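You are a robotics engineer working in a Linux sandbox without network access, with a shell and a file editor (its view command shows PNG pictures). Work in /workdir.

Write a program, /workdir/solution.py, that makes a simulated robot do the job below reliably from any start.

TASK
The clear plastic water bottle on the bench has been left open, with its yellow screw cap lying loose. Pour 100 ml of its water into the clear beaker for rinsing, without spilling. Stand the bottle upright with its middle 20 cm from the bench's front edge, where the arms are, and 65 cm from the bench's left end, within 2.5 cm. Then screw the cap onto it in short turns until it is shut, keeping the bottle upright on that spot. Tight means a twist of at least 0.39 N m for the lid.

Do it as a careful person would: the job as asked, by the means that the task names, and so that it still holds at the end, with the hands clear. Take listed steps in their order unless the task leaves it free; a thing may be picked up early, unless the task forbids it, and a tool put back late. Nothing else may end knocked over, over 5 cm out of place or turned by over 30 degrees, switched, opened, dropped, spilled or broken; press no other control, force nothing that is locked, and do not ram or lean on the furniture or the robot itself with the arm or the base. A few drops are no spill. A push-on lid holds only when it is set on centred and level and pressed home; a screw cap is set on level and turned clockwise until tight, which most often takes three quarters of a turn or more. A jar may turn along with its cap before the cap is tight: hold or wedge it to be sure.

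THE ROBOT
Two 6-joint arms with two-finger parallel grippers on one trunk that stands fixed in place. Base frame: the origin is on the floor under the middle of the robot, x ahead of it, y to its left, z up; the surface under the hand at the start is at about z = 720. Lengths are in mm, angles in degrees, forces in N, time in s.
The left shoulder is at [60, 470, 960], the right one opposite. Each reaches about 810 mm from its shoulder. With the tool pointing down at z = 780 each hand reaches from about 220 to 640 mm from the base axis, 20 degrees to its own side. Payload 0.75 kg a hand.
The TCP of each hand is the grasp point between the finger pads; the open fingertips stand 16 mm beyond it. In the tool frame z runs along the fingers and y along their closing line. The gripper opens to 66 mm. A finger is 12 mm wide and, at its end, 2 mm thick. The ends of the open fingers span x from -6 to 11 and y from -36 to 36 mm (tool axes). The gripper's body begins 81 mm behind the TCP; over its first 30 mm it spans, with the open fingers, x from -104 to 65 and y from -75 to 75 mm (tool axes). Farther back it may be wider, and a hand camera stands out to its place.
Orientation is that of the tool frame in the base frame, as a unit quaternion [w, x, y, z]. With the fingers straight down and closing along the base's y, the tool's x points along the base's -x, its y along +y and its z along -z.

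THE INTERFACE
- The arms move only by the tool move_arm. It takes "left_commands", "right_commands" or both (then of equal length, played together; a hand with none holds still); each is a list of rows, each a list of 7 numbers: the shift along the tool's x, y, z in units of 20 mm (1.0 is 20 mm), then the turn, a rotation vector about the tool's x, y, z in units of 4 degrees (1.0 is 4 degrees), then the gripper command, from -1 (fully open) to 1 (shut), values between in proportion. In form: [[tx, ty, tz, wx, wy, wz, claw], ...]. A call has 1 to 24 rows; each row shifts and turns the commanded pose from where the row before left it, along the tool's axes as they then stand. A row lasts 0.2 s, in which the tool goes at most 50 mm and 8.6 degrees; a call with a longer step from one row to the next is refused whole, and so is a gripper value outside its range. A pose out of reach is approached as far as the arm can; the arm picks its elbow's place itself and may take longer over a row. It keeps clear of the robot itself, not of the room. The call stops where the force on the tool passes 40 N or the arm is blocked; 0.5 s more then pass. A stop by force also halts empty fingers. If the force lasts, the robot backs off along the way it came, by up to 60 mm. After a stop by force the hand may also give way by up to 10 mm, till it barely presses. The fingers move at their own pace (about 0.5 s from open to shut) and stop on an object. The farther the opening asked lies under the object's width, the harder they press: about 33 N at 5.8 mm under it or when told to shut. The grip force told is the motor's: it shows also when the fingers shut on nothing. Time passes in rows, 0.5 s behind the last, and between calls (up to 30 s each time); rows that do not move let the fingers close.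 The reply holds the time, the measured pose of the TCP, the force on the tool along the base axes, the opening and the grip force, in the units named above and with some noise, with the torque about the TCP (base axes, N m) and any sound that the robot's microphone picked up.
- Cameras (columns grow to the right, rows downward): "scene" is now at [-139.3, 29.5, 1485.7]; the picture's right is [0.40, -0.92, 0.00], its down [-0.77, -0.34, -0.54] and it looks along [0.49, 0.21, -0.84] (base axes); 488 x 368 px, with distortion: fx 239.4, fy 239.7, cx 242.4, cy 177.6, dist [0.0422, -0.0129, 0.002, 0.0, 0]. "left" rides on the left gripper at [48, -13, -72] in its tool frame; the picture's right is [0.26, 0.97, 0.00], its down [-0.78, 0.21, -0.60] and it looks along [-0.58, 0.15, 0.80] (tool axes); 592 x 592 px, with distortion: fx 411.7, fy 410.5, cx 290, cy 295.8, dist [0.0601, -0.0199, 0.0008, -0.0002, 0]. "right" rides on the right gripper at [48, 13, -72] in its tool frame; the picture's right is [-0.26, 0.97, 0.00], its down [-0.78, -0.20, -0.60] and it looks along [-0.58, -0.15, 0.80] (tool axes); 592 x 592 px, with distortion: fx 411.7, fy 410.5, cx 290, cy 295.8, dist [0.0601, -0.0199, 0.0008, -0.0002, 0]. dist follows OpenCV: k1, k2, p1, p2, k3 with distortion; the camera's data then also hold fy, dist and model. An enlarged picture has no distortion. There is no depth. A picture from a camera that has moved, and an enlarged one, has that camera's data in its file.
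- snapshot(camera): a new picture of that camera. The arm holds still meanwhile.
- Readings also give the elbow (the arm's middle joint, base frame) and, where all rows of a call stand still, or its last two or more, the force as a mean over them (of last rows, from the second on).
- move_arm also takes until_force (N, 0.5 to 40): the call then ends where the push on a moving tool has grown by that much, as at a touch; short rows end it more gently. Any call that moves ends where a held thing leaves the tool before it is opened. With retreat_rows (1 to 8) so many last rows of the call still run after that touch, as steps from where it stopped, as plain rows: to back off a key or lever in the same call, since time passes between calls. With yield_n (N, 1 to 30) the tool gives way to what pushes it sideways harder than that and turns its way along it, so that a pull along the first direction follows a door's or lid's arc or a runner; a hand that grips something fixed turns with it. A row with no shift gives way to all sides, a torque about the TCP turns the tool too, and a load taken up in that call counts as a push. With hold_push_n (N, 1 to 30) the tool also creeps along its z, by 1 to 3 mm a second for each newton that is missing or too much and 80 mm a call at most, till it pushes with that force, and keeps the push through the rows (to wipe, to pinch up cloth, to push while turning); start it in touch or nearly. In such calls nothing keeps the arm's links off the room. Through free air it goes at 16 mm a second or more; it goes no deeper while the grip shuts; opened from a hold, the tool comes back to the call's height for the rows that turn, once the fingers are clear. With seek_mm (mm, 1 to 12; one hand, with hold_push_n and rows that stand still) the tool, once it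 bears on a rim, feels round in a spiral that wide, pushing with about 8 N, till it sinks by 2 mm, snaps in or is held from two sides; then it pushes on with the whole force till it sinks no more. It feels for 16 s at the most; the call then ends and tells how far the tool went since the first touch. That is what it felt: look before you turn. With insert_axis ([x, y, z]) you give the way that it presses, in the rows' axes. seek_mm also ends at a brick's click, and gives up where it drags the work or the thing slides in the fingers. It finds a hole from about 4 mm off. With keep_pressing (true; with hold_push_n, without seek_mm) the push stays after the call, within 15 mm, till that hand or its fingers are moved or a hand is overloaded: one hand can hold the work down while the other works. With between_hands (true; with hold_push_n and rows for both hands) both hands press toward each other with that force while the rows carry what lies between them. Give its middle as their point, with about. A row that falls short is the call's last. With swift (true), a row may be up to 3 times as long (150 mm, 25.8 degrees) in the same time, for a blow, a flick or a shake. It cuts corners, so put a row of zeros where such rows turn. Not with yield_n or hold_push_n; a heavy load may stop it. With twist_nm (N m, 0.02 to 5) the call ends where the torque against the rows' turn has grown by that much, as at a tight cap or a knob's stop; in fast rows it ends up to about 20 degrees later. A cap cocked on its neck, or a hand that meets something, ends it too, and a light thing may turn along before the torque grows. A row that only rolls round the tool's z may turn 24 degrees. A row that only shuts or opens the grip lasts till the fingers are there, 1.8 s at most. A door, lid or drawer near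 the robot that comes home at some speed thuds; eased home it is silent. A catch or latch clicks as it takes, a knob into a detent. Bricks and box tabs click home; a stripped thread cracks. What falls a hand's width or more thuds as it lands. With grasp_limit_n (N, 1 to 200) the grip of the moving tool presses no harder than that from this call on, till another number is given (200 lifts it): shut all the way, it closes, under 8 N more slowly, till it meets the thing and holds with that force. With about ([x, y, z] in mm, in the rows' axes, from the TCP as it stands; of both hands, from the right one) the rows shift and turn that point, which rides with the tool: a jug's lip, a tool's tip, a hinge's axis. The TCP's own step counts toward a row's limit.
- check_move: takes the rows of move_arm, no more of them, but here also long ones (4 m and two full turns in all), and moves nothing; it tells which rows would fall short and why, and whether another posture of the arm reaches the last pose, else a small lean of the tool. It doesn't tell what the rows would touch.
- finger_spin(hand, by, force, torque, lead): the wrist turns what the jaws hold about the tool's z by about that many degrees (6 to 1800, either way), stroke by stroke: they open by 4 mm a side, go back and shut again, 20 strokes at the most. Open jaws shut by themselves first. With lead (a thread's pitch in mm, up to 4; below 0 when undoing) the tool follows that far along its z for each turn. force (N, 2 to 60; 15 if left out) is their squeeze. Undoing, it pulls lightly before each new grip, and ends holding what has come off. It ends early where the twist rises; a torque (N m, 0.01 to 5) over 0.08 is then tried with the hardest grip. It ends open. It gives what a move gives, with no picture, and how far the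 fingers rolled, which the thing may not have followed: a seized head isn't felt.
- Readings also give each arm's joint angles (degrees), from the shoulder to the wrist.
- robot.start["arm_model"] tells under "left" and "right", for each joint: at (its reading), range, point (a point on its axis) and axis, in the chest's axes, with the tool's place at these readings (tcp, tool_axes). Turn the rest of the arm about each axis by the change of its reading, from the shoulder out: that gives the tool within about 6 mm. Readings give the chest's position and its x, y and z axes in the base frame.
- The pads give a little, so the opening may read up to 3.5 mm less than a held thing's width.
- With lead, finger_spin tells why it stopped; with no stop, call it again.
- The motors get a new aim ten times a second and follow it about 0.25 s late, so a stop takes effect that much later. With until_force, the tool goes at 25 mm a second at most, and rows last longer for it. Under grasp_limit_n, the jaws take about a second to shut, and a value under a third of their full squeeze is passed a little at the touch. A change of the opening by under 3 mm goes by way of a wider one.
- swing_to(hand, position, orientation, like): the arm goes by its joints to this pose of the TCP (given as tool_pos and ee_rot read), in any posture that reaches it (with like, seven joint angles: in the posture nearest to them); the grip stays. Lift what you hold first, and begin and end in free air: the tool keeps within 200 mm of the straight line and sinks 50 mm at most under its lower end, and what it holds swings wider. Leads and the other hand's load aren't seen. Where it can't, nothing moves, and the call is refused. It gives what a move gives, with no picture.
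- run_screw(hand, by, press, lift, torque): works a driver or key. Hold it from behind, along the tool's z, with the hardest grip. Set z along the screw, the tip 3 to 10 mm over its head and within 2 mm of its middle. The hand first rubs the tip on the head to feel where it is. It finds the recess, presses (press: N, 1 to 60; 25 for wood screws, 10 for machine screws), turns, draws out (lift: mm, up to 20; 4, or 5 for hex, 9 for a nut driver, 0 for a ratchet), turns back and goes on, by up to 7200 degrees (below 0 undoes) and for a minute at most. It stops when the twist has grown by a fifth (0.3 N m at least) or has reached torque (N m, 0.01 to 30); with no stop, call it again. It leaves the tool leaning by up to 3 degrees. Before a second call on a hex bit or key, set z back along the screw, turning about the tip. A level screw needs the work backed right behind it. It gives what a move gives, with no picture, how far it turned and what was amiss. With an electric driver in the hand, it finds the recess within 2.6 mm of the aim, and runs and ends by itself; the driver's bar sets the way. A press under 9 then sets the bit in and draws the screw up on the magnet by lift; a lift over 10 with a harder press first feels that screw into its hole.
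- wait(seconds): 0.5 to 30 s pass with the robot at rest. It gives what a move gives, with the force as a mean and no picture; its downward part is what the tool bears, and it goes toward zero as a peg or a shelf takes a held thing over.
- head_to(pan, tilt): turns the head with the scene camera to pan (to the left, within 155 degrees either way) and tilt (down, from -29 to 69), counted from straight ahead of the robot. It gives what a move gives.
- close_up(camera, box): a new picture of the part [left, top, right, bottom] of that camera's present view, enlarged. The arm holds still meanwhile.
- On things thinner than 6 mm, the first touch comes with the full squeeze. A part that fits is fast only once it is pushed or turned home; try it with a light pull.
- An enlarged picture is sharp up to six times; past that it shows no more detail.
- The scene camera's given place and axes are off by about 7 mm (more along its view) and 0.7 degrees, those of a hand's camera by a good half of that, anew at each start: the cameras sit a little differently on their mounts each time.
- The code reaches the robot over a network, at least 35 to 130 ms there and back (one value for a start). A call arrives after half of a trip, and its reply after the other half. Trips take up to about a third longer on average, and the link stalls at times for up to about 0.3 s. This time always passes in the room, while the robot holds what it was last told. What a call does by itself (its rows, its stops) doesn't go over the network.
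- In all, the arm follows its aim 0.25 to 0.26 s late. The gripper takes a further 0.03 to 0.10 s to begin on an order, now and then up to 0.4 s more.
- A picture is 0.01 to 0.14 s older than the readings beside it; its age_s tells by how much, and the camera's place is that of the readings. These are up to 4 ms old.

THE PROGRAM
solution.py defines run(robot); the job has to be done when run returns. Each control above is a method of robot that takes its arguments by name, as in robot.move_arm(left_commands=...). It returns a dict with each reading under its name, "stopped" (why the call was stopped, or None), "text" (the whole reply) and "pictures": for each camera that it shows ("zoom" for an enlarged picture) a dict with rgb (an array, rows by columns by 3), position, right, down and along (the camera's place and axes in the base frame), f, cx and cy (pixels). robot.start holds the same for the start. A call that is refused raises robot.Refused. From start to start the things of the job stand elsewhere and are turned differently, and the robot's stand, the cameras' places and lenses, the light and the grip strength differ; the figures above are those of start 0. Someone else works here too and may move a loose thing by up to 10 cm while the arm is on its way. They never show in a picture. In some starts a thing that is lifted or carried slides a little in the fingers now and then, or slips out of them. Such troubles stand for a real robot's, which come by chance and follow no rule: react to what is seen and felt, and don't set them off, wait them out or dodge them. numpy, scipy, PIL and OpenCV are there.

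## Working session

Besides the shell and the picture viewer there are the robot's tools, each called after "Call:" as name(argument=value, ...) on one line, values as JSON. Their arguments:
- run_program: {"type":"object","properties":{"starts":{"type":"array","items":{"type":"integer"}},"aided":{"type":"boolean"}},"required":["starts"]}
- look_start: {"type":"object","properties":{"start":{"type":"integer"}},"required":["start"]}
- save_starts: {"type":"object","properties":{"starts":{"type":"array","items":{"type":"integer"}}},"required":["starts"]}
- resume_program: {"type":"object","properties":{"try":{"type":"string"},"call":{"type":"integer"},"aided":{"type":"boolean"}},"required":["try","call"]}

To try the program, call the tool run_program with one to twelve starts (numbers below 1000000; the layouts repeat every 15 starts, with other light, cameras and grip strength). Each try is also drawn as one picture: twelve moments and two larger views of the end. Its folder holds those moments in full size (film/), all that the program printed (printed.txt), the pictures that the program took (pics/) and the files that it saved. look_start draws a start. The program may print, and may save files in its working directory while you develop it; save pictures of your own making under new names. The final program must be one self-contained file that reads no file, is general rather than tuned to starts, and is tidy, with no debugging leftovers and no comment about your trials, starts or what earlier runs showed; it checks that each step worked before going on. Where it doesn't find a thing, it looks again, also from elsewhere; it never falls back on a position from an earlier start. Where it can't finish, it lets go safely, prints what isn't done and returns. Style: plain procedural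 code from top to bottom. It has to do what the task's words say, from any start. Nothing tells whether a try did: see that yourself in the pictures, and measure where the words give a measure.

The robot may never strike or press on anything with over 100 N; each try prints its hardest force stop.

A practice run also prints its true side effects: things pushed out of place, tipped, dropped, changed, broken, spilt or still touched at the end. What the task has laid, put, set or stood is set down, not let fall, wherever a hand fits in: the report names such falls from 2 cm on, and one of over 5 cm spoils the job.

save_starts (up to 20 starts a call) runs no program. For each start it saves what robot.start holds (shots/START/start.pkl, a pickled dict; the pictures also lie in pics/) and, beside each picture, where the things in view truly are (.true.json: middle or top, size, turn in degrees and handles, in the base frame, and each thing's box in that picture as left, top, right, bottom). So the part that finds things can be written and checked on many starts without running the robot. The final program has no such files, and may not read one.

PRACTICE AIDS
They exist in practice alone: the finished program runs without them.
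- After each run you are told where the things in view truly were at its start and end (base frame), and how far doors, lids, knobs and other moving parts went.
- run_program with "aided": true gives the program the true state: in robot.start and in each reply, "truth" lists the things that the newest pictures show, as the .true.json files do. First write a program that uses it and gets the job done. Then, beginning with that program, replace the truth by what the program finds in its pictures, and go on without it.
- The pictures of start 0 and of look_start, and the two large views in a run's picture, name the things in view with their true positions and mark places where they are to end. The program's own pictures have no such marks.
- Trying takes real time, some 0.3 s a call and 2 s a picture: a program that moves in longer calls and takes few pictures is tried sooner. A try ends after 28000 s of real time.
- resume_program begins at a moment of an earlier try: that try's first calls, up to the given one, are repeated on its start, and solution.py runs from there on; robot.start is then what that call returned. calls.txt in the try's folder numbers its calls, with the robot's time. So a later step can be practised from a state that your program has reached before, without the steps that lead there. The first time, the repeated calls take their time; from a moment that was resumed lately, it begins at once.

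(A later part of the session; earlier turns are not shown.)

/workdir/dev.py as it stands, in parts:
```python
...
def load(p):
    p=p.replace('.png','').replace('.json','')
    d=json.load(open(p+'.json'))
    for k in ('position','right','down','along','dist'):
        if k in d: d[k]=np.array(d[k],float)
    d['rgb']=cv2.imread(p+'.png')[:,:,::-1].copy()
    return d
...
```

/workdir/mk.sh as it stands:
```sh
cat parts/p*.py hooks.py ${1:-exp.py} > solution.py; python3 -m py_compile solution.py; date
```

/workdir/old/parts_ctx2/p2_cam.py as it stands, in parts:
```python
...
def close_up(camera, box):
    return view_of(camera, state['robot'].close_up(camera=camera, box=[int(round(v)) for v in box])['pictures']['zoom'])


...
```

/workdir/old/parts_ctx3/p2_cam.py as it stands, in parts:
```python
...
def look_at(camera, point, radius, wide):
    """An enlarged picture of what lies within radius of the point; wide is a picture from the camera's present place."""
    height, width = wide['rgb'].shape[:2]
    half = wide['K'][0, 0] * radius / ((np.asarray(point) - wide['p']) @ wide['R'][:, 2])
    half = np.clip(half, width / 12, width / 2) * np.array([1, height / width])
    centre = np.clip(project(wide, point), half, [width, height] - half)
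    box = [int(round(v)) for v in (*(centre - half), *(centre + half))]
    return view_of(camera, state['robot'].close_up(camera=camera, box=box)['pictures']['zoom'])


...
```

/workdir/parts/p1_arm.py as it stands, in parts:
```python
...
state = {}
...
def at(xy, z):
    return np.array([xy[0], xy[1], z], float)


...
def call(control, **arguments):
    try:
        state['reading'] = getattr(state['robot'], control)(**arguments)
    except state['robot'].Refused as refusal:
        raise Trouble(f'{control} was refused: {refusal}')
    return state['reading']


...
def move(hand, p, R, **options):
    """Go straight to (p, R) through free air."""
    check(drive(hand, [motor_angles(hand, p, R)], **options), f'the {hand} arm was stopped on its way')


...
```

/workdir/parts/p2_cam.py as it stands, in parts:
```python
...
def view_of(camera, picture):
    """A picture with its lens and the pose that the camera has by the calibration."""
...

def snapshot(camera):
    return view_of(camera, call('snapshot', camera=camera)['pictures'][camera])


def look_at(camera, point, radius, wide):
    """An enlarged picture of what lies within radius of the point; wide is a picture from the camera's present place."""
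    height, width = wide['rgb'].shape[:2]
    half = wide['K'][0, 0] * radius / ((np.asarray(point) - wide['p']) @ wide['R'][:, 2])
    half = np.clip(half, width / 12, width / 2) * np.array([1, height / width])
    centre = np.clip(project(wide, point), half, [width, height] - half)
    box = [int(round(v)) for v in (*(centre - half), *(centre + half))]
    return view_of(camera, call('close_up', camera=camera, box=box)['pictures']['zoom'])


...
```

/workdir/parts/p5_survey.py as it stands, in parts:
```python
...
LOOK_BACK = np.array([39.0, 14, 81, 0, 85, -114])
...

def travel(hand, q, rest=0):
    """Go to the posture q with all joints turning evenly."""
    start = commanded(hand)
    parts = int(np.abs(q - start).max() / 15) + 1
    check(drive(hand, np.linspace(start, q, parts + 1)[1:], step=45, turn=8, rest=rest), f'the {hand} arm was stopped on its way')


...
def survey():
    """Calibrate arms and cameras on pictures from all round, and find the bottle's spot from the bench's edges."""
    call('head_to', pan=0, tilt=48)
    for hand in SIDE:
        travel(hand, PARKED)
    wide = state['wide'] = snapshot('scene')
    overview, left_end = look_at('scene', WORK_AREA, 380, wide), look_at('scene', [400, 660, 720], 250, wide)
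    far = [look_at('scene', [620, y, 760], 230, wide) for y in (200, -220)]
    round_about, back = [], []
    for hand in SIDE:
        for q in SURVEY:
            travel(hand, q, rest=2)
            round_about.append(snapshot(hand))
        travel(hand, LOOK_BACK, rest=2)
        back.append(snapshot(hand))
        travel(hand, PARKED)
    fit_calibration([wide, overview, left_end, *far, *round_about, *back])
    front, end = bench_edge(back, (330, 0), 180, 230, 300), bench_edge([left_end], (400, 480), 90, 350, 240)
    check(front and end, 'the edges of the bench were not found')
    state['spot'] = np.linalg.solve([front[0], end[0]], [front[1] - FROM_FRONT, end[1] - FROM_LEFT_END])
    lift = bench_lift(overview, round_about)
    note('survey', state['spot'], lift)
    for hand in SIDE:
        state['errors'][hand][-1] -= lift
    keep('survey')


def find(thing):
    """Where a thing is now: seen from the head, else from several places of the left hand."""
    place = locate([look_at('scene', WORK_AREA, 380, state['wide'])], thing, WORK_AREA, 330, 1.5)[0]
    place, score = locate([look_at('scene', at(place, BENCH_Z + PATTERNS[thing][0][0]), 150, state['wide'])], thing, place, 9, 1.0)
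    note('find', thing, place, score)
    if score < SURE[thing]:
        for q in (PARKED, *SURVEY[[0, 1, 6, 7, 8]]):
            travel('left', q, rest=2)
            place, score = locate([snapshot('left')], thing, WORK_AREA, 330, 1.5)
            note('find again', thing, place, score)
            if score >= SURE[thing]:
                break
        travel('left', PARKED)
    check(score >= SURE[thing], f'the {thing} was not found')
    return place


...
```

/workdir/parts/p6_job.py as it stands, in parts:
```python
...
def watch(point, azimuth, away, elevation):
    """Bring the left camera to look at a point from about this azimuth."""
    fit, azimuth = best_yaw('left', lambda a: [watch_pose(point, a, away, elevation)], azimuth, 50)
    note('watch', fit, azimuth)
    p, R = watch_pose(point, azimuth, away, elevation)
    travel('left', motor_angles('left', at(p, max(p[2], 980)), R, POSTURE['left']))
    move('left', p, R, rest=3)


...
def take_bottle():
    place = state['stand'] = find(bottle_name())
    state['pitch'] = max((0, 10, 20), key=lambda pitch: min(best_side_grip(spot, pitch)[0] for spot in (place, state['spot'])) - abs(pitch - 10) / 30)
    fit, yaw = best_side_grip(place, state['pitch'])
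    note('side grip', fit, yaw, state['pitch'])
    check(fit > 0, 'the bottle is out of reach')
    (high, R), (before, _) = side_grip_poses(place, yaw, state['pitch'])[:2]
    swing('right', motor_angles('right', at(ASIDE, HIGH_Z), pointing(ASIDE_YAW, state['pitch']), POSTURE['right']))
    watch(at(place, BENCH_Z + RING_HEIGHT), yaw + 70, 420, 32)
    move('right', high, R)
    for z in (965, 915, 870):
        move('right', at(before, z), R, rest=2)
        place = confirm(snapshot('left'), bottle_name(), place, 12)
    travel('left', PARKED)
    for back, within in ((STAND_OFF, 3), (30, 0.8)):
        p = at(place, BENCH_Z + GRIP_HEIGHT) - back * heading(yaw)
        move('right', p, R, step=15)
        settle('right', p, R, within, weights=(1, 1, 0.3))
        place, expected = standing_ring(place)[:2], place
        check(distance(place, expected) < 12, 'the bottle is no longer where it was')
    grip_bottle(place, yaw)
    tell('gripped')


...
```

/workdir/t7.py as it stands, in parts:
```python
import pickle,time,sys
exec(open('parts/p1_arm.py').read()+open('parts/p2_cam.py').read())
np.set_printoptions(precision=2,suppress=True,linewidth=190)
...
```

Call:
run_program(starts=[27,28,29,31,40], aided=true)

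```text
start 27: the program crashed; ended at 7 s after 8 calls; force stops 0; side effects: none; picture: runs/018_start27/film.png
truly, at the start (base frame, mm): deionised water bottle middle [421.0, -207.0, 826.0], turned 94.0 degrees; lab beaker middle [534.0, -35.0, 767.0], turned 149.0 degrees; bench top top [560.0, -320.0, 720.0], turned -90.0 degrees; lid middle [340.0, 100.0, 726.0], turned -90.0 degrees; lot card middle [540.0, -300.0, 721.0], turned -95.0 degrees; connector part middle [554.0, -385.0, 736.0], turned -98.0 degrees; creased connector part middle [559.0, -190.0, 736.0], turned -105.0 degrees; connector part middle [569.0, -455.0, 736.0], turned -70.0 degrees
truly, at the end (base frame, mm): deionised water bottle middle [421.0, -207.0, 826.0], turned 94.0 degrees; lab beaker middle [534.0, -35.0, 767.0], turned 149.0 degrees; bench top top [560.0, -320.0, 720.0], turned -90.0 degrees; ioniser fan middle [620.0, 549.0, 835.0], turned to -0.0 degrees (shut 0.0, open 360.0); bench ioniser middle [620.0, 547.0, 812.0], turned -90.0 degrees; connector part middle [569.0, -455.0, 736.0], turned -70.0 degrees; board two forty-three socket contacts middle [566.0, -562.0, 723.0], slid to -0.0 (shut 0.0, open 2.0); connector part middle [554.0, -385.0, 736.0], turned -98.0 degrees; circuit board middle [580.0, -560.0, 723.0], turned -82.0 degrees
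truly, parts that move: ioniser fan turns from 0 (shut) to 360 (open) degrees: -0 at the start, -0 to -0 on the way, -0 at the end; board two forty-three socket contacts slides from 0 (shut) to 2 (open) mm: -0 at the start, -0 to -0 on the way, -0 at the end; ioniser switch turns from -12 (shut) to 12 (open) degrees: -12 at the start, -12 to -12 on the way, -12 at the end
Traceback (most recent call last):
  File "solution.py", line 1136, in run
    while job and attempt(job[0][0]):
                  ~~~~~~~^^^^^^^^^^^
  File "solution.py", line 1116, in attempt
    step()
    ~~~~^^
  File "solution.py", line 661, in survey
    travel(hand, q, rest=2)
    ~~~~~~^^^^^^^^^^^^^^^^^
  File "solution.py", line 635, in travel
    start = commanded(hand)
  File "solution.py", line 202, in commanded
    return inverse(hand, *state['command'][hand], joints(hand))
                                                  ~~~~~~^^^^^^
  File "solution.py", line 144, in joints
    return np.delete(np.array(state['reading'][hand + '_joint angles'], float), 2)
                              ~~~~~~~~~~~~~~~~^^^^^^^^^^^^^^^^^^^^^^^^
KeyError: 'left_joint angles'

start 28: the program crashed; ended at 7 s after 8 calls; force stops 0; side effects: none; picture: runs/018_start28/film.png
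truly, at the start (base frame, mm): deionised water bottle middle [516.0, -88.0, 826.0], turned -118.0 degrees; lab beaker middle [504.0, 109.0, 767.0], turned 169.0 degrees; bench top top [610.0, -320.0, 720.0], turned -90.0 degrees; lid middle [390.0, 100.0, 726.0], turned -90.0 degrees; sponge middle [570.0, 230.0, 735.0]; creased connector part middle [609.0, -190.0, 736.0], turned -105.0 degrees; tester socket contacts middle [698.0, 100.0, 773.0], slid to -0.0 (shut 0.0, open 2.0); lot card middle [590.0, -300.0, 721.0], turned -95.0 degrees; tester switch middle [657.0, 0.0, 746.0], turned to -12.0 degrees (shut -12.0, open 12.0)
truly, at the end (base frame, mm): deionised water bottle middle [516.0, -88.0, 826.0], turned -118.0 degrees; lab beaker middle [504.0, 109.0, 767.0], turned 169.0 degrees; bench top top [610.0, -320.0, 720.0], turned -90.0 degrees; ioniser fan middle [670.0, 549.0, 835.0], turned to -0.0 degrees (shut 0.0, open 360.0); bench ioniser middle [670.0, 547.0, 812.0], turned -90.0 degrees; connector part middle [619.0, -455.0, 736.0], turned -70.0 degrees
truly, parts that move: tester socket contacts slides from 0 (shut) to 2 (open) mm: -0 at the start, -0 to -0 on the way, -0 at the end; tester switch turns from -12 (shut) to 12 (open) degrees: -12 at the start, -12 to -12 on the way, -12 at the end; ioniser fan turns from 0 (shut) to 360 (open) degrees: -0 at the start, -0 to -0 on the way, -0 at the end; ioniser switch turns from -12 (shut) to 12 (open) degrees: -12 at the start, -12 to -12 on the way, -12 at the end
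Traceback (most recent call last):
  File "solution.py", line 1136, in run
    while job and attempt(job[0][0]):
                  ~~~~~~~^^^^^^^^^^^
  File "solution.py", line 1116, in attempt
    step()
    ~~~~^^
  File "solution.py", line 661, in survey
    travel(hand, q, rest=2)
    ~~~~~~^^^^^^^^^^^^^^^^^
  File "solution.py", line 635, in travel
    start = commanded(hand)
  File "solution.py", line 202, in commanded
    return inverse(hand, *state['command'][hand], joints(hand))
                                                  ~~~~~~^^^^^^
  File "solution.py", line 144, in joints
    return np.delete(np.array(state['reading'][hand + '_joint angles'], float), 2)
                              ~~~~~~~~~~~~~~~~^^^^^^^^^^^^^^^^^^^^^^^^
KeyError: 'left_joint angles'

start 29: the program crashed; ended at 7 s after 8 calls; force stops 0; side effects: none; picture: runs/018_start29/film.png
truly, at the start (base frame, mm): deionised water bottle middle [374.0, -192.0, 826.0], turned 20.0 degrees; lab beaker middle [429.0, 110.0, 767.0], turned -161.0 degrees; bench top top [510.0, -320.0, 720.0], turned -90.0 degrees; lid middle [290.0, 100.0, 726.0], turned -90.0 degrees; creased connector part middle [509.0, -190.0, 736.0], turned -105.0 degrees; lot card middle [490.0, -300.0, 721.0], turned -95.0 degrees; sponge middle [470.0, 230.0, 735.0]; tester switch middle [557.0, 0.0, 746.0], turned to -12.0 degrees (shut -12.0, open 12.0); test button middle [600.0, 18.0, 776.0], slid to -0.0 (shut 0.0, open 3.0); tester socket contacts middle [598.0, 100.0, 773.0], slid to -0.0 (shut 0.0, open 2.0); connector part middle [504.0, -385.0, 736.0], turned -98.0 degrees
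truly, at the end (base frame, mm): deionised water bottle middle [374.0, -192.0, 826.0], turned 20.0 degrees; lab beaker middle [429.0, 110.0, 767.0], turned -161.0 degrees; bench top top [510.0, -320.0, 720.0], turned -90.0 degrees; ioniser fan middle [570.0, 549.0, 835.0], turned to -0.0 degrees (shut 0.0, open 360.0); bench ioniser middle [570.0, 547.0, 812.0], turned -90.0 degrees; connector part middle [519.0, -455.0, 736.0], turned -70.0 degrees; board two forty-three socket contacts middle [516.0, -562.0, 723.0], slid to -0.0 (shut 0.0, open 2.0); connector part middle [504.0, -385.0, 736.0], turned -98.0 degrees; circuit board middle [530.0, -560.0, 723.0], turned -82.0 degrees; lot card middle [490.0, -300.0, 721.0], turned -95.0 degrees; sponge middle [470.0, 230.0, 735.0]
truly, parts that move: tester switch turns from -12 (shut) to 12 (open) degrees: -12 at the start, -12 to -12 on the way, -12 at the end; test button slides from 0 (shut) to 3 (open) mm: -0 at the start, -0 to -0 on the way, -0 at the end; tester socket contacts slides from 0 (shut) to 2 (open) mm: -0 at the start, -0 to -0 on the way, -0 at the end; ioniser fan turns from 0 (shut) to 360 (open) degrees: -0 at the start, -0 to -0 on the way, -0 at the end; board two forty-three socket contacts slides from 0 (shut) to 2 (open) mm: -0 at the start, -0 to -0 on the way, -0 at the end; ioniser switch turns from -12 (shut) to 12 (open) degrees: -12 at the start, -12 to -12 on the way, -12 at the end
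Traceback (most recent call last):
  File "solution.py", line 1136, in run
    while job and attempt(job[0][0]):
                  ~~~~~~~^^^^^^^^^^^
  File "solution.py", line 1116, in attempt
    step()
    ~~~~^^
  File "solution.py", line 661, in survey
    travel(hand, q, rest=2)
    ~~~~~~^^^^^^^^^^^^^^^^^
  File "solution.py", line 635, in travel
    start = commanded(hand)
  File "solution.py", line 202, in commanded
    return inverse(hand, *state['command'][hand], joints(hand))
                                                  ~~~~~~^^^^^^
  File "solution.py", line 144, in joints
    return np.delete(np.array(state['reading'][hand + '_joint angles'], float), 2)
                              ~~~~~~~~~~~~~~~~^^^^^^^^^^^^^^^^^^^^^^^^
KeyError: 'left_joint angles'

start 31: the program crashed; ended at 7 s after 8 calls; force stops 0; side effects: none; picture: runs/018_start31/film.png
truly, at the start (base frame, mm): deionised water bottle middle [541.0, -96.0, 826.0], turned 149.0 degrees; lab beaker middle [474.0, 165.0, 767.0], turned 125.0 degrees; bench top top [610.0, -270.0, 720.0], turned -90.0 degrees; lid middle [390.0, 150.0, 726.0], turned -90.0 degrees
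truly, at the end (base frame, mm): deionised water bottle middle [541.0, -96.0, 826.0], turned 149.0 degrees; lab beaker middle [474.0, 165.0, 767.0], turned 125.0 degrees; bench top top [610.0, -270.0, 720.0], turned -90.0 degrees; ioniser fan middle [670.0, 599.0, 835.0], turned to -0.0 degrees (shut 0.0, open 360.0); ioniser switch middle [597.0, 600.0, 746.0], turned to -12.0 degrees (shut -12.0, open 12.0); board two forty-three socket contacts middle [616.0, -512.0, 723.0], slid to -0.0 (shut 0.0, open 2.0)
truly, parts that move: ioniser fan turns from 0 (shut) to 360 (open) degrees: -0 at the start, -0 to -0 on the way, -0 at the end; ioniser switch turns from -12 (shut) to 12 (open) degrees: -12 at the start, -12 to -12 on the way, -12 at the end; board two forty-three socket contacts slides from 0 (shut) to 2 (open) mm: -0 at the start, -0 to -0 on the way, -0 at the end
Traceback (most recent call last):
  File "solution.py", line 1136, in run
    while job and attempt(job[0][0]):
                  ~~~~~~~^^^^^^^^^^^
  File "solution.py", line 1116, in attempt
    step()
    ~~~~^^
  File "solution.py", line 661, in survey
    travel(hand, q, rest=2)
    ~~~~~~^^^^^^^^^^^^^^^^^
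  File "solution.py", line 635, in travel
    start = commanded(hand)
  File "solution.py", line 202, in commanded
    return inverse(hand, *state['command'][hand], joints(hand))
                                                  ~~~~~~^^^^^^
  File "solution.py", line 144, in joints
    return np.delete(np.array(state['reading'][hand + '_joint angles'], float), 2)
                              ~~~~~~~~~~~~~~~~^^^^^^^^^^^^^^^^^^^^^^^^
KeyError: 'left_joint angles'

start 40: the program crashed; ended at 7 s after 8 calls; force stops 0; side effects: none; picture: runs/018_start40/film.png
truly, at the start (base frame, mm): deionised water bottle middle [418.0, -8.0, 826.0], turned -118.0 degrees; lab beaker middle [569.0, 1.0, 767.0], turned -146.0 degrees; bench top top [610.0, -320.0, 720.0], turned -90.0 degrees; lid middle [390.0, 100.0, 726.0], turned -90.0 degrees; creased connector part middle [609.0, -190.0, 736.0], turned -105.0 degrees; lot card middle [590.0, -300.0, 721.0], turned -95.0 degrees
truly, at the end (base frame, mm): deionised water bottle middle [418.0, -8.0, 826.0], turned -118.0 degrees; lab beaker middle [569.0, 1.0, 767.0], turned -146.0 degrees; bench top top [610.0, -320.0, 720.0], turned -90.0 degrees; ioniser fan middle [670.0, 549.0, 835.0], turned to -0.0 degrees (shut 0.0, open 360.0); bench ioniser middle [670.0, 547.0, 812.0], turned -90.0 degrees; connector part middle [619.0, -455.0, 736.0], turned -70.0 degrees
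truly, parts that move: ioniser fan turns from 0 (shut) to 360 (open) degrees: -0 at the start, -0 to -0 on the way, -0 at the end; ioniser switch turns from -12 (shut) to 12 (open) degrees: -12 at the start, -12 to -12 on the way, -12 at the end
Traceback (most recent call last):
  File "solution.py", line 1136, in run
    while job and attempt(job[0][0]):
                  ~~~~~~~^^^^^^^^^^^
  File "solution.py", line 1116, in attempt
    step()
    ~~~~^^
  File "solution.py", line 661, in survey
    travel(hand, q, rest=2)
    ~~~~~~^^^^^^^^^^^^^^^^^
  File "solution.py", line 635, in travel
    start = commanded(hand)
  File "solution.py", line 202, in commanded
    return inverse(hand, *state['command'][hand], joints(hand))
                                                  ~~~~~~^^^^^^
  File "solution.py", line 144, in joints
    return np.delete(np.array(state['reading'][hand + '_joint angles'], float), 2)
                              ~~~~~~~~~~~~~~~~^^^^^^^^^^^^^^^^^^^^^^^^
KeyError: 'left_joint angles'
```

```bash
cd /workdir && python3 - <<'E'
import pickle
f=open('runs/018_start40/log.pkl','rb')
L=[]
while True:
    try: L.append(pickle.load(f))
    except EOFError: break
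for l in L: print(l['n'], l['control'], {k:(v if k!='truth' else '...') for k,v in l['reading'].items()} if l['control'] in('snapshot','close_up') else list(l['reading']))
E
cat runs/018_start40/calls.txt | head -20; ls runs/018_start40/pics; cat runs/018_start40/pics/*scene*.json | head -50
```

```text
2 head_to ['stopped', 't', 'left_tool_pos', 'left_ee_rot', 'left_force', 'left_wrist_torque', 'left_gripper_width', 'left_gripper_force', 'left_joint angles', 'left_elbow', 'right_tool_pos', 'right_ee_rot', 'right_force', 'right_wrist_torque', 'right_gripper_width', 'right_gripper_force', 'right_joint angles', 'right_elbow', 'chest position', 'chest axes', 'head pan, tilt', 'truth']
3 move_arm ['stopped', 't', 'left_tool_pos', 'left_ee_rot', 'left_force', 'left_wrist_torque', 'left_gripper_width', 'left_gripper_force', 'left_joint angles', 'left_elbow', 'right_tool_pos', 'right_ee_rot', 'right_force', 'right_wrist_torque', 'right_gripper_width', 'right_gripper_force', 'right_joint angles', 'right_elbow', "left joints allow a turn about the tool's z of", 'chest position', 'chest axes', 'head pan, tilt', 'truth']
4 move_arm ['stopped', 't', 'left_tool_pos', 'left_ee_rot', 'left_force', 'left_wrist_torque', 'left_gripper_width', 'left_gripper_force', 'left_joint angles', 'left_elbow', 'right_tool_pos', 'right_ee_rot', 'right_force', 'right_wrist_torque', 'right_gripper_width', 'right_gripper_force', 'right_joint angles', 'right_elbow', "right joints allow a turn about the tool's z of", 'chest position', 'chest axes', 'head pan, tilt', 'truth']
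5 snapshot {'stopped': None, 'taken': '', 'truth': '...'}
6 close_up {'stopped': None, '2.75 times; it has an f, cx and cy of its own': '', 'truth': '...'}
7 close_up {'stopped': None, '4.24 times; it has an f, cx and cy of its own': '', 'truth': '...'}
8 close_up {'stopped': None, '5.06 times; it has an f, cx and cy of its own': '', 'truth': '...'}
9 close_up {'stopped': None, '5.07 times; it has an f, cx and cy of its own': '', 'truth': '...'}
1 1.3 s head_to
2 4.1 s move_arm
3 6.9 s move_arm
4 6.9 s snapshot
5 7.0 s close_up
6 7.1 s close_up
7 7.2 s close_up
8 7.3 s close_up
000_left.json
000_left.png
000_right.json
000_right.png
000_scene.json
000_scene.png
005_scene.json
005_scene.png
006_zoom.json
006_zoom.png
007_zoom.json
007_zoom.png
008_zoom.json
008_zoom.png
009_zoom.json
009_zoom.png
{"position": [-137.0, 20.6, 1484.7], "right": [0.2825, -0.9593, 0.0], "down": [-0.8157, -0.2402, -0.5262], "along": [0.5048, 0.1486, -0.8504], "f": 218.8, "cx": 242.4, "cy": 177.6, "fy": 219.1, "dist": [0.0422, -0.0129, 0.002, 0.0, 0], "model": "radial", "age_s": 0.045}{"position": [-122.7, 0.1, 1498.8], "right": [0.0002, -1.0, 0.0], "down": [-0.7428, -0.0001, -0.6695], "along": [0.6695, 0.0001, -0.7428], "f": 218.8, "cx": 242.4, "cy": 177.6, "fy": 219.1, "dist": [0.0422, -0.0129, 0.002, 0.0, 0], "model": "radial", "age_s": 0.037}
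```

```bash
cd /workdir && python3 - <<'E'
import re
p='parts/p2_cam.py'; s=open(p).read()
s=s.replace("""def snapshot(camera):
    return view_of(camera, call('snapshot', camera=camera)['pictures'][camera])
""","""def snapshot(camera):
    \"\"\"A picture taken at rest, with fresh readings to go with it.\"\"\"
    call('wait', seconds=0.5)
    return view_of(camera, state['robot'].snapshot(camera=camera)['pictures'][camera])
""")
s=s.replace("call('close_up', camera=camera, box=box)['pictures']['zoom']","state['robot'].close_up(camera=camera, box=box)['pictures']['zoom']")
open(p,'w').write(s)
p='parts/p5_survey.py'; s=open(p).read()
s=s.replace("travel(hand, q, rest=2)","travel(hand, q)").replace("travel(hand, LOOK_BACK, rest=2)","travel(hand, LOOK_BACK)").replace("travel('left', q, rest=2)","travel('left', q)")
s=s.replace("def travel(hand, q, rest=0):","def travel(hand, q):").replace("step=45, turn=8, rest=rest)","step=45, turn=8)")
open(p,'w').write(s)
p='parts/p6_job.py'; s=open(p).read()
s=s.replace("move('left', p, R, rest=3)","move('left', p, R)").replace("move('right', at(before, z), R, rest=2)","move('right', at(before, z), R)")
open(p,'w').write(s)
E
grep -n "rest=" parts/*.py; ./mk.sh
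```

```text
parts/p1_arm.py:187:def drive(hand, postures, step=30.0, turn=6.0, rest=0, **options):
parts/p1_arm.py:254:    drive(hand, [], rest=3)
parts/p6_job.py:192:        turn_joint('right', 6, -ahead - TIP_BACK, turn=1.5, rest=8)
parts/p6_job.py:194:        turn_joint('right', 6, TIP_BACK, turn=2, rest=18)
parts/p6_job.py:311:        swivel(centre, yaw - 1.5 * step, yaw - 1.5 * (step + 1), rest=2)
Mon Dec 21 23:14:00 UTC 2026
```

Call:
run_program(starts=[27,28,29,31,40], aided=true)

```text
start 27: the program ran to its end; ended at 574 s after 458 calls; force stops 0; side effects: none; picture: runs/019_start27/film.png
truly, at the start (base frame, mm): deionised water bottle middle [421.0, -207.0, 826.0], turned 94.0 degrees; lab beaker middle [534.0, -35.0, 767.0], turned 149.0 degrees; bench top top [560.0, -320.0, 720.0], turned -90.0 degrees; lid middle [340.0, 100.0, 726.0], turned -90.0 degrees; lot card middle [540.0, -300.0, 721.0], turned -95.0 degrees; connector part middle [554.0, -385.0, 736.0], turned -98.0 degrees; creased connector part middle [559.0, -190.0, 736.0], turned -105.0 degrees; connector part middle [569.0, -455.0, 736.0], turned -70.0 degrees
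truly, at the end (base frame, mm): deionised water bottle middle [400.0, 5.0, 826.0], turned 90.0 degrees; lab beaker middle [534.0, -35.0, 767.0], turned 149.0 degrees; bench top top [560.0, -320.0, 720.0], turned -90.0 degrees; lid middle [400.0, 5.0, 930.0], turned 60.0 degrees; lot card middle [540.0, -300.0, 721.0], turned -95.0 degrees; creased connector part middle [559.0, -190.0, 736.0], turned -105.0 degrees; ioniser fan middle [620.0, 549.0, 835.0], turned to -0.0 degrees (shut 0.0, open 360.0); part tray middle [700.0, -300.0, 724.0], turned -90.0 degrees; connector part middle [723.0, -276.0, 739.0], turned -93.0 degrees; connector part middle [723.0, -230.0, 739.0], turned -87.0 degrees; connector part middle [723.0, -324.0, 739.0], turned -82.0 degrees; tester switch middle [607.0, 0.0, 746.0], turned to -12.0 degrees (shut -12.0, open 12.0); bench ioniser middle [620.0, 547.0, 812.0], turned -90.0 degrees; test button middle [650.0, 18.0, 776.0], slid to -0.0 (shut 0.0, open 3.0); circuit board middle [580.0, -560.0, 723.0], turned -82.0 degrees
truly, parts that move: ioniser fan turns from 0 (shut) to 360 (open) degrees: -0 at the start, -0 to -0 on the way, -0 at the end; board two forty-three socket contacts slides from 0 (shut) to 2 (open) mm: -0 at the start, -0 to -0 on the way, -0 at the end; ioniser switch turns from -12 (shut) to 12 (open) degrees: -12 at the start, -12 to -12 on the way, -12 at the end; tester socket contacts slides from 0 (shut) to 2 (open) mm: -0 at the start, -0 to -0 on the way, -0 at the end; flux remover spray trigger turns from 0 (shut) to 20 (open) degrees: -0 at the start, -0 to -0 on the way, -0 at the end; test button slides from 0 (shut) to 3 (open) mm: -0 at the start, -0 to -0 on the way, -0 at the end; tester switch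 turns from -12 (shut) to 12 (open) degrees: -12 at the start, -12 to -12 on the way, -12 at the end; parts scale tare button slides from 0 (shut) to 2 (open) mm: -0 at the start, -0 to -0 on the way, -0 at the end
Poured 100 ml; the bottle stands shut on its spot.

start 28: the program ran to its end; ended at 668 s after 519 calls; force stops 0; side effects: none; picture: runs/019_start28/film.png
truly, at the start (base frame, mm): deionised water bottle middle [516.0, -88.0, 826.0], turned -118.0 degrees; lab beaker middle [504.0, 109.0, 767.0], turned 169.0 degrees; bench top top [610.0, -320.0, 720.0], turned -90.0 degrees; lid middle [390.0, 100.0, 726.0], turned -90.0 degrees; sponge middle [570.0, 230.0, 735.0]; creased connector part middle [609.0, -190.0, 736.0], turned -105.0 degrees; tester socket contacts middle [698.0, 100.0, 773.0], slid to -0.0 (shut 0.0, open 2.0); lot card middle [590.0, -300.0, 721.0], turned -95.0 degrees; tester switch middle [657.0, 0.0, 746.0], turned to -12.0 degrees (shut -12.0, open 12.0)
truly, at the end (base frame, mm): deionised water bottle middle [453.0, 3.0, 826.0], turned -107.0 degrees; lab beaker middle [504.0, 109.0, 767.0], turned 169.0 degrees; bench top top [610.0, -320.0, 720.0], turned -90.0 degrees; lid middle [453.0, 3.0, 930.0], turned 0.0 degrees; lot card middle [590.0, -300.0, 721.0], turned -95.0 degrees; creased connector part middle [609.0, -190.0, 736.0], turned -105.0 degrees; ioniser fan middle [670.0, 549.0, 835.0], turned to -0.0 degrees (shut 0.0, open 360.0); part tray middle [750.0, -300.0, 724.0], turned -90.0 degrees; tester switch middle [657.0, 0.0, 746.0], turned to -12.0 degrees (shut -12.0, open 12.0); connector part middle [773.0, -276.0, 739.0], turned -93.0 degrees; connector part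 middle [773.0, -230.0, 739.0], turned -87.0 degrees; connector part middle [773.0, -324.0, 739.0], turned -82.0 degrees; bench ioniser middle [670.0, 547.0, 812.0], turned -90.0 degrees
truly, parts that move: tester socket contacts slides from 0 (shut) to 2 (open) mm: -0 at the start, -0 to -0 on the way, -0 at the end; tester switch turns from -12 (shut) to 12 (open) degrees: -12 at the start, -12 to -12 on the way, -12 at the end; ioniser fan turns from 0 (shut) to 360 (open) degrees: -0 at the start, -0 to -0 on the way, -0 at the end; ioniser switch turns from -12 (shut) to 12 (open) degrees: -12 at the start, -12 to -12 on the way, -12 at the end; flux remover spray trigger turns from 0 (shut) to 20 (open) degrees: -0 at the start, -0 to -0 on the way, -0 at the end; test button slides from 0 (shut) to 3 (open) mm: -0 at the start, -0 to -0 on the way, -0 at the end; parts scale tare button slides from 0 (shut) to 2 (open) mm: -0 at the start, -0 to -0 on the way, -0 at the end
tighten: the cap was missed
tighten: the shut bottle is no longer where it was
tighten: the shut bottle is no longer where it was
tighten: the shut bottle is no longer where it was
Not done: screw the cap tight; leave the bottle on its spot

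start 29: the program ran to its end; ended at 578 s after 447 calls; force stops 0; side effects: none; picture: runs/019_start29/film.png
truly, at the start (base frame, mm): deionised water bottle middle [374.0, -192.0, 826.0], turned 20.0 degrees; lab beaker middle [429.0, 110.0, 767.0], turned -161.0 degrees; bench top top [510.0, -320.0, 720.0], turned -90.0 degrees; lid middle [290.0, 100.0, 726.0], turned -90.0 degrees; creased connector part middle [509.0, -190.0, 736.0], turned -105.0 degrees; lot card middle [490.0, -300.0, 721.0], turned -95.0 degrees; sponge middle [470.0, 230.0, 735.0]; tester switch middle [557.0, 0.0, 746.0], turned to -12.0 degrees (shut -12.0, open 12.0); test button middle [600.0, 18.0, 776.0], slid to -0.0 (shut 0.0, open 3.0); tester socket contacts middle [598.0, 100.0, 773.0], slid to -0.0 (shut 0.0, open 2.0); connector part middle [504.0, -385.0, 736.0], turned -98.0 degrees
truly, at the end (base frame, mm): deionised water bottle middle [345.0, 7.0, 826.0], turned 20.0 degrees; lab beaker middle [429.0, 110.0, 767.0], turned -161.0 degrees; bench top top [510.0, -320.0, 720.0], turned -90.0 degrees; lid middle [345.0, 7.0, 930.0], turned 50.0 degrees; lot card middle [490.0, -300.0, 721.0], turned -95.0 degrees; creased connector part middle [509.0, -190.0, 736.0], turned -105.0 degrees; connector part middle [504.0, -385.0, 736.0], turned -98.0 degrees; ioniser fan middle [570.0, 549.0, 835.0], turned to -0.0 degrees (shut 0.0, open 360.0); part tray middle [650.0, -300.0, 724.0], turned -90.0 degrees; connector part middle [673.0, -276.0, 739.0], turned -93.0 degrees; connector part middle [673.0, -230.0, 739.0], turned -87.0 degrees; connector part middle [673.0, -324.0, 739.0], turned -82.0 degrees; bench ioniser middle [570.0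, 547.0, 812.0], turned -90.0 degrees; connector part middle [673.0, -370.0, 739.0], turned -96.0 degrees; tester switch middle [557.0, 0.0, 746.0], turned to -12.0 degrees (shut -12.0, open 12.0); test button middle [600.0, 18.0, 776.0], slid to -0.0 (shut 0.0, open 3.0)
truly, parts that move: tester switch turns from -12 (shut) to 12 (open) degrees: -12 at the start, -12 to -12 on the way, -12 at the end; test button slides from 0 (shut) to 3 (open) mm: -0 at the start, -0 to -0 on the way, -0 at the end; tester socket contacts slides from 0 (shut) to 2 (open) mm: -0 at the start, -0 to -0 on the way, -0 at the end; ioniser fan turns from 0 (shut) to 360 (open) degrees: -0 at the start, -0 to -0 on the way, -0 at the end; board two forty-three socket contacts slides from 0 (shut) to 2 (open) mm: -0 at the start, -0 to -0 on the way, -0 at the end; ioniser switch turns from -12 (shut) to 12 (open) degrees: -12 at the start, -12 to -12 on the way, -12 at the end; parts scale tare button slides from 0 (shut) to 2 (open) mm: -0 at the start, -0 to -0 on the way, -0 at the end; flux remover spray trigger turns from 0 (shut) to 20 (open) degrees: -0 at the start, -0 to -0 on the way, -0 at the end
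Poured 101 ml; the bottle stands shut on its spot.

start 31: the program ran to its end; ended at 870 s after 668 calls; force stops 0; side effects: none; picture: runs/019_start31/film.png
truly, at the start (base frame, mm): deionised water bottle middle [541.0, -96.0, 826.0], turned 149.0 degrees; lab beaker middle [474.0, 165.0, 767.0], turned 125.0 degrees; bench top top [610.0, -270.0, 720.0], turned -90.0 degrees; lid middle [390.0, 150.0, 726.0], turned -90.0 degrees
truly, at the end (base frame, mm): deionised water bottle middle [456.0, 62.0, 826.0], turned 160.0 degrees; lab beaker middle [474.0, 165.0, 767.0], turned 125.0 degrees; bench top top [610.0, -270.0, 720.0], turned -90.0 degrees; lot card middle [590.0, -250.0, 721.0], turned -95.0 degrees; lid middle [456.0, 62.0, 930.0], turned -8.0 degrees; creased connector part middle [609.0, -140.0, 736.0], turned -105.0 degrees; part tray middle [750.0, -250.0, 724.0], turned -90.0 degrees; ioniser fan middle [670.0, 599.0, 835.0], turned to -0.0 degrees (shut 0.0, open 360.0); connector part middle [773.0, -180.0, 739.0], turned -87.0 degrees
truly, parts that move: ioniser fan turns from 0 (shut) to 360 (open) degrees: -0 at the start, -0 to -0 on the way, -0 at the end; ioniser switch turns from -12 (shut) to 12 (open) degrees: -12 at the start, -12 to -12 on the way, -12 at the end; tester socket contacts slides from 0 (shut) to 2 (open) mm: -0 at the start, -0 to -0 on the way, -0 at the end; test button slides from 0 (shut) to 3 (open) mm: -0 at the start, -0 to -0 on the way, -0 at the end; tester switch turns from -12 (shut) to 12 (open) degrees: -12 at the start, -12 to -12 on the way, -12 at the end; board two forty-three socket contacts slides from 0 (shut) to 2 (open) mm: -0 at the start, -0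 to -0 on the way, -0 at the end; parts scale tare button slides from 0 (shut) to 2 (open) mm: -0 at the start, -0 to -0 on the way, -0 at the end
tighten: the cap was missed
tighten: the cap was missed
tighten: the shut bottle is no longer where it was
Poured 100 ml; the bottle stands shut on its spot.

start 40: the program ran to its end; ended at 580 s after 447 calls; force stops 0; side effects: none; picture: runs/019_start40/film.png
truly, at the start (base frame, mm): deionised water bottle middle [418.0, -8.0, 826.0], turned -118.0 degrees; lab beaker middle [569.0, 1.0, 767.0], turned -146.0 degrees; bench top top [610.0, -320.0, 720.0], turned -90.0 degrees; lid middle [390.0, 100.0, 726.0], turned -90.0 degrees; creased connector part middle [609.0, -190.0, 736.0], turned -105.0 degrees; lot card middle [590.0, -300.0, 721.0], turned -95.0 degrees
truly, at the end (base frame, mm): deionised water bottle middle [452.0, 8.0, 826.0], turned -111.0 degrees; lab beaker middle [569.0, 1.0, 767.0], turned -146.0 degrees; bench top top [610.0, -320.0, 720.0], turned -90.0 degrees; lid middle [452.0, 8.0, 930.0], turned 50.0 degrees; lot card middle [590.0, -300.0, 721.0], turned -95.0 degrees; creased connector part middle [609.0, -190.0, 736.0], turned -105.0 degrees; ioniser fan middle [670.0, 549.0, 835.0], turned to -0.0 degrees (shut 0.0, open 360.0); part tray middle [750.0, -300.0, 724.0], turned -90.0 degrees; connector part middle [773.0, -276.0, 739.0], turned -93.0 degrees; connector part middle [773.0, -230.0, 739.0], turned -87.0 degrees; connector part middle [773.0, -324.0, 739.0], turned -82.0 degrees
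truly, parts that move: ioniser fan turns from 0 (shut) to 360 (open) degrees: -0 at the start, -0 to -0 on the way, -0 at the end; ioniser switch turns from -12 (shut) to 12 (open) degrees: -12 at the start, -12 to -12 on the way, -12 at the end; tester socket contacts slides from 0 (shut) to 2 (open) mm: -0 at the start, -0 to -0 on the way, -0 at the end; flux remover spray trigger turns from 0 (shut) to 20 (open) degrees: -0 at the start, -0 to -0 on the way, -0 at the end; test button slides from 0 (shut) to 3 (open) mm: -0 at the start, -0 to -0 on the way, -0 at the end; tester switch turns from -12 (shut) to 12 (open) degrees: -12 at the start, -12 to -12 on the way, -12 at the end; parts scale tare button slides from 0 (shut) to 2 (open) mm: -0 at the start, -0 to -0 on the way, -0 at the end
Poured 99 ml; the bottle stands shut on its spot.
```

```bash
cd /workdir; grep -n "KEPT seated" -A200 runs/019_start28/notes.txt | cut -c1-170 | head -90
```

```text
97:KEPT seated call 292
98- 414.6 confirm shut bottle [-3.   0.6] 1.00
99- 419.7 confirm shut bottle [-1.5  0.9] 1.00
100- 440.2 glide [-0.75 -0.43 -3.75]
101- 442.6 back [0.81 0.36 5.97] [0.44 0.13 0.2 ]
102- 447.0 stroke 0 True 0.13 -0.05 [ 0.94  4.15 -8.47] [445.79  10.72 825.13]
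103-  T  447.0 bottle 449,14,827 t0 y-118; beaker 504,109,767 t0 y169; lid 449,14,933 t0 y-145;
104- 456.6 back [ -2.45   2.25 -10.04] [-1.08  0.36 -5.04]
105- 460.9 stroke 1 True 0.61 0.06 [1.62 0.44 1.88] [445.56  11.11 825.1 ]
106-  T  460.9 bottle 449,14,827 t1 y-118; beaker 504,109,767 t0 y169; lid 448,14,932 t1 y-180;
107- 466.2 back [ 1.36  1.85 -1.79] [ 0.05 -1.06 -0.13]
108- 470.5 stroke 2 True 0.33 -0.05 [ 1.53  1.17 -3.69] [445.78  10.92 825.02]
109-  T  470.5 bottle 449,14,827 t0 y-118; beaker 504,109,767 t0 y169; lid 448,14,932 t0 y145;
110- 474.9 back [-0.51  0.61 -4.56] [-0.44  0.01  1.78]
111- 479.2 stroke 3 True 0.09 -0.05 [ 1.95  1.01 -6.28] [445.68  10.91 825.02]
112-  T  479.2 bottle 449,14,827 t0 y-118; beaker 504,109,767 t0 y169; lid 448,14,932 t0 y108;
113- 486.8 back [-0.43  0.57 -8.06] [0.03 0.61 1.01]
114- 491.3 stroke 4 True 0.30 -0.06 [ 1.08  3.59 -8.66] [445.47  11.09 825.  ]
115-  T  491.3 bottle 449,14,827 t0 y-118; beaker 504,109,767 t0 y169; lid 448,15,931 t0 y72;
116- 502.6 back [-1.43  2.28 -9.54] [-0.49 -0.22 -8.04]
117- 506.9 stroke 5 True 0.31 0.05 [ 1.26 -0.3   5.77] [445.48  11.24 825.27]
118-  T  506.9 bottle 448,14,827 t1 y-118; beaker 504,109,767 t0 y169; lid 447,14,931 t1 y36;
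119- 511.3 back [-0.38 -1.32  3.77] [ 0.21  0.43 -2.98]
120- 515.6 stroke 6 True 1.23 0.19 [ 1.17  0.18 -1.32] [445.48  11.24 825.26]
121-  T  515.6 bottle 448,14,827 t1 y-118; beaker 504,109,767 t0 y169; lid 447,14,930 t1 y2;
122- 519.2 back [-0.16  0.12 -1.19] [ 0.12 -0.08  1.18]
123- 522.8 STOPPED move_arm stopped in row 3 (left hand): the torque grew by the amount asked; the commanded pose is now the measured one
124- 522.8 stroke 7 False 26.70 -0.19 [ 2.99 -1.71 -4.14] [447.32   9.81 825.05]
125-  T  522.8 bottle 450,13,827 t0 y-118; beaker 504,109,767 t0 y169; lid 451,12,930 t0 y-7;
126- 524.1 wind 0.08 0.03
127- 525.2 wind 0.41 -0.37
128- 526.4 wind 0.59 -0.44
129- 527.6 wind 0.55 -0.48
130- 528.7 wind 0.61 -0.63
131- 529.9 wind 0.61 -0.58
132- 531.1 wind 0.48 -0.48
133- 532.3 wind 0.52 -0.47
134- 533.4 wind 0.26 -0.37
135- 534.6 wind 0.28 -0.36
136- 539.1 back [ 3.5  -0.4   3.08] [-0.16  0.09  2.19]
137- 542.4 STOPPED move_arm stopped in row 3 (left hand): the torque grew by the amount asked; the commanded pose is now the measured one
138- 542.4 stroke 8 False 31.66 -0.03 [ 0.06  0.54 -4.18] [449.13   8.46 825.32]
139-  T  542.4 bottle 452,12,827 t1 y-119; beaker 504,109,767 t0 y169; lid 453,10,930 t1 y-11;
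140- 543.6 wind -0.02 0.02
141- 545.3 wind 0.04 0.02
142- 546.5 wind 0.04 -0.02
143- 547.7 wind 0.06 -0.04
144- 548.8 wind 0.11 -0.07
145- 550.0 wind 0.13 -0.10
146- 551.2 wind 0.15 -0.27
147- 552.3 wind 0.18 -0.14
148- 553.8 STOPPED move_arm stopped in row 3 (left hand): the held thing left the tool; the commanded pose is now the measured one
149- 553.8 wind 0.05 0.07
150- 555.0 wind 0.02 -0.03
151- 558.5 back [1.4  2.24 1.49] [ 0.2  -0.2  -0.28]
152- 560.6 TROUBLE the cap was missed
153-  T trouble 560.6 bottle 458,6,828 t3 y-119; beaker 504,109,767 t0 y169; lid 462,2,931 t3 y-12;
154- 587.3 confirm shut bottle [11.1 -9.9] 1.00
155- 587.3 TROUBLE the shut bottle is no longer where it was
156-  T trouble 587.3 bottle 458,6,827 t3 y-119; beaker 504,109,767 t0 y169; lid 461,3,931 t3 y-12;
157- 612.2 confirm shut bottle [10.5 -9.6] 1.00
158- 612.2 TROUBLE the shut bottle is no longer where it was
159-  T trouble 612.2 bottle 457,6,827 t3 y-119; beaker 504,109,767 t0 y169; lid 461,3,931 t3 y-12;
160- 645.2 confirm shut bottle [10.8 -9.6] 1.00
161- 645.2 TROUBLE the shut bottle is no longer where it was
162-  T trouble 645.2 bottle 457,6,827 t3 y-119; beaker 504,109,767 t0 y169; lid 461,3,931 t3 y-12;
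163-  T end 667.5 bottle 453,3,826 t0 y-107; beaker 504,109,767 t0 y169; lid 453,3,930 t0 y0;
```

```bash
cd /workdir && grep -n "KEPT seated" -A200 runs/019_start31/notes.txt | grep -v "  T  " | cut -c1-150 | head -110
```

```text
138:KEPT seated call 376
139- 555.8 confirm shut bottle [-3.   1.2] 1.00
140- 566.5 confirm shut bottle [-0.9  1.5] 1.00
141- 578.8 glide [ 0.45 -0.55  0.48]
142- 578.8 back [-0.47  0.61  1.71] [ 0.45 -0.55 -1.72]
143- 583.2 stroke 0 True 0.60 -0.07 [ 3.46  3.33 -1.36] [447.21  59.46 823.66]
145- 587.7 back [ 0.85  2.29 -3.  ] [0.6  0.15 1.65]
146- 592.1 stroke 1 True 0.96 -0.02 [ 3.74  3.01 -5.53] [447.21  59.46 823.66]
148- 598.2 back [-0.76  0.52 -8.79] [-0.37  0.3  -3.22]
149- 602.7 stroke 2 True 1.48 0.10 [ 3.22  3.84 -1.41] [447.23  59.36 823.67]
151- 608.0 back [-1.23  0.88 -5.63] [ 0.49 -0.05  2.74]
152- 612.7 stroke 3 True 0.59 -0.06 [ 3.06  3.85 -8.29] [447.05  59.61 823.77]
154- 620.3 back [-0.71  1.25 -9.52] [-0.02  0.5   0.12]
155- 624.7 stroke 4 True 0.95 0.02 [ 3.22  4.82 -4.92] [447.07  59.59 823.57]
157- 632.7 back [ 1.69  3.7  -8.35] [ 1.08 -0.17 -0.51]
158- 637.2 stroke 5 True 0.46 -0.05 [ 2.91  5.37 -4.35] [447.07  59.59 823.57]
160- 645.0 back [-0.45  3.8  -8.86] [0.76 0.51 0.51]
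161- 649.5 stroke 6 True 0.72 -0.04 [ 2.71  5.67 -6.82] [447.17  59.51 823.58]
163- 656.4 back [  0.2    4.07 -11.22] [-0.47  0.22 -2.03]
164- 661.9 stroke 7 True 0.75 -0.05 [ 3.46  6.28 -5.69] [451.51  56.55 824.18]
166- 670.6 back [-1.02 -0.48 -5.82] [ 0.16  0.01 -1.58]
167- 672.8 TROUBLE the cap was missed
168-  T trouble 672.8 bottle 451,69,827 t1 y161; beaker 474,165,767 t0 y125; lid 452,68,930 t1 y0;
169- 697.6 confirm shut bottle [ 0.  -1.2] 1.00
170- 704.5 confirm shut bottle [0.9 0. ] 1.00
171- 717.6 glide [ 0.42 -0.37  0.36]
172- 717.6 back [-0.44  0.41  1.83] [ 0.42 -0.37 -1.84]
173- 721.5 STOPPED move_arm stopped in row 3 (left hand): the torque grew by the amount asked; the commanded pose is now the measured one
174- 721.5 stroke 0 False 31.12 -0.37 [ 2.02 -1.13  0.03] [447.74  59.31 823.11]
176- 722.8 wind -0.06 0.19
177- 724.0 wind 0.22 -0.24
178- 725.2 wind 0.58 -0.39
179- 726.4 wind 0.62 -0.56
180- 727.6 wind 0.68 -0.61
181- 734.2 back [2.4  0.91 2.19] [0.92 0.16 1.4 ]
182- 738.3 STOPPED move_arm stopped in row 6 (left hand): the held thing left the tool; the commanded pose is now the measured one
183- 738.3 stroke 1 False 15.37 0.02 [-0.26  2.1  -3.95] [454.09  54.41 823.6 ]
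185- 739.6 wind -0.00 0.06
186- 740.8 wind -0.07 0.10
187- 742.0 wind -0.07 0.05
188- 743.2 wind -0.02 0.05
189- 744.4 wind -0.00 0.02
190- 745.5 wind -0.04 0.01
191- 746.7 wind -0.01 -0.01
192- 747.9 wind -0.05 0.01
193- 749.1 wind -0.05 0.00
194- 750.3 wind -0.06 0.00
195- 755.5 back [-0.55  2.36  0.03] [-0.44 -0.26 -2.21]
196- 758.0 TROUBLE the cap was missed
197-  T trouble 758.0 bottle 457,64,828 t4 y160; beaker 474,165,767 t0 y125; lid 462,60,931 t4 y-7;
198- 782.1 confirm shut bottle [ 8.7 -8.4] 1.00
199- 782.1 TROUBLE the shut bottle is no longer where it was
200-  T trouble 782.1 bottle 457,65,828 t3 y160; beaker 474,165,767 t0 y125; lid 461,60,931 t3 y-7;
201- 806.0 confirm shut bottle [ 8.4 -8.4] 1.00
202- 812.8 confirm shut bottle [10.2 -1.8] 1.00
203- 826.1 glide [-0.32  0.44 -0.52]
204- 826.1 back [ 0.28 -0.41  2.71] [-0.32  0.44 -2.72]
205- 829.5 STOPPED move_arm stopped in row 3 (left hand): the torque grew by the amount asked; the commanded pose is now the measured one
206- 829.5 stroke 0 False 30.18 -0.22 [ 2.81 -2.58 -1.11] [454.81  53.85 823.36]
208- 830.8 wind -0.08 0.16
209- 832.0 wind 0.29 -0.22
210- 833.2 wind 0.53 -0.51
211- 834.4 wind 0.68 -0.61
212- 841.1 back [ 3.84 -1.15  4.02] [0.38 0.1  0.42]
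213- 844.7 STOPPED move_arm stopped in row 3 (left hand): the torque grew by the amount asked; the commanded pose is now the measured one
214- 844.7 stroke 1 False 28.79 -0.06 [ 2.21 -2.17  0.48] [456.59  52.64 823.65]
216- 846.0 wind 0.15 -0.12
217- 847.2 wind 0.42 -0.33
218- 848.4 wind 0.70 -0.58
219-  T tight 849.8 bottle 459,63,828 t5 y158; beaker 474,165,767 t0 y125; lid 467,60,931 t5 y-9;
220-KEPT tight call 649
221- 869.6 find shut bottle [450.  54.] 1.00
222- 869.6 end 4.43
223-  T end 869.6 bottle 456,62,826 t0 y160; beaker 474,165,767 t0 y125; lid 456,62,930 t0 y-8;
```

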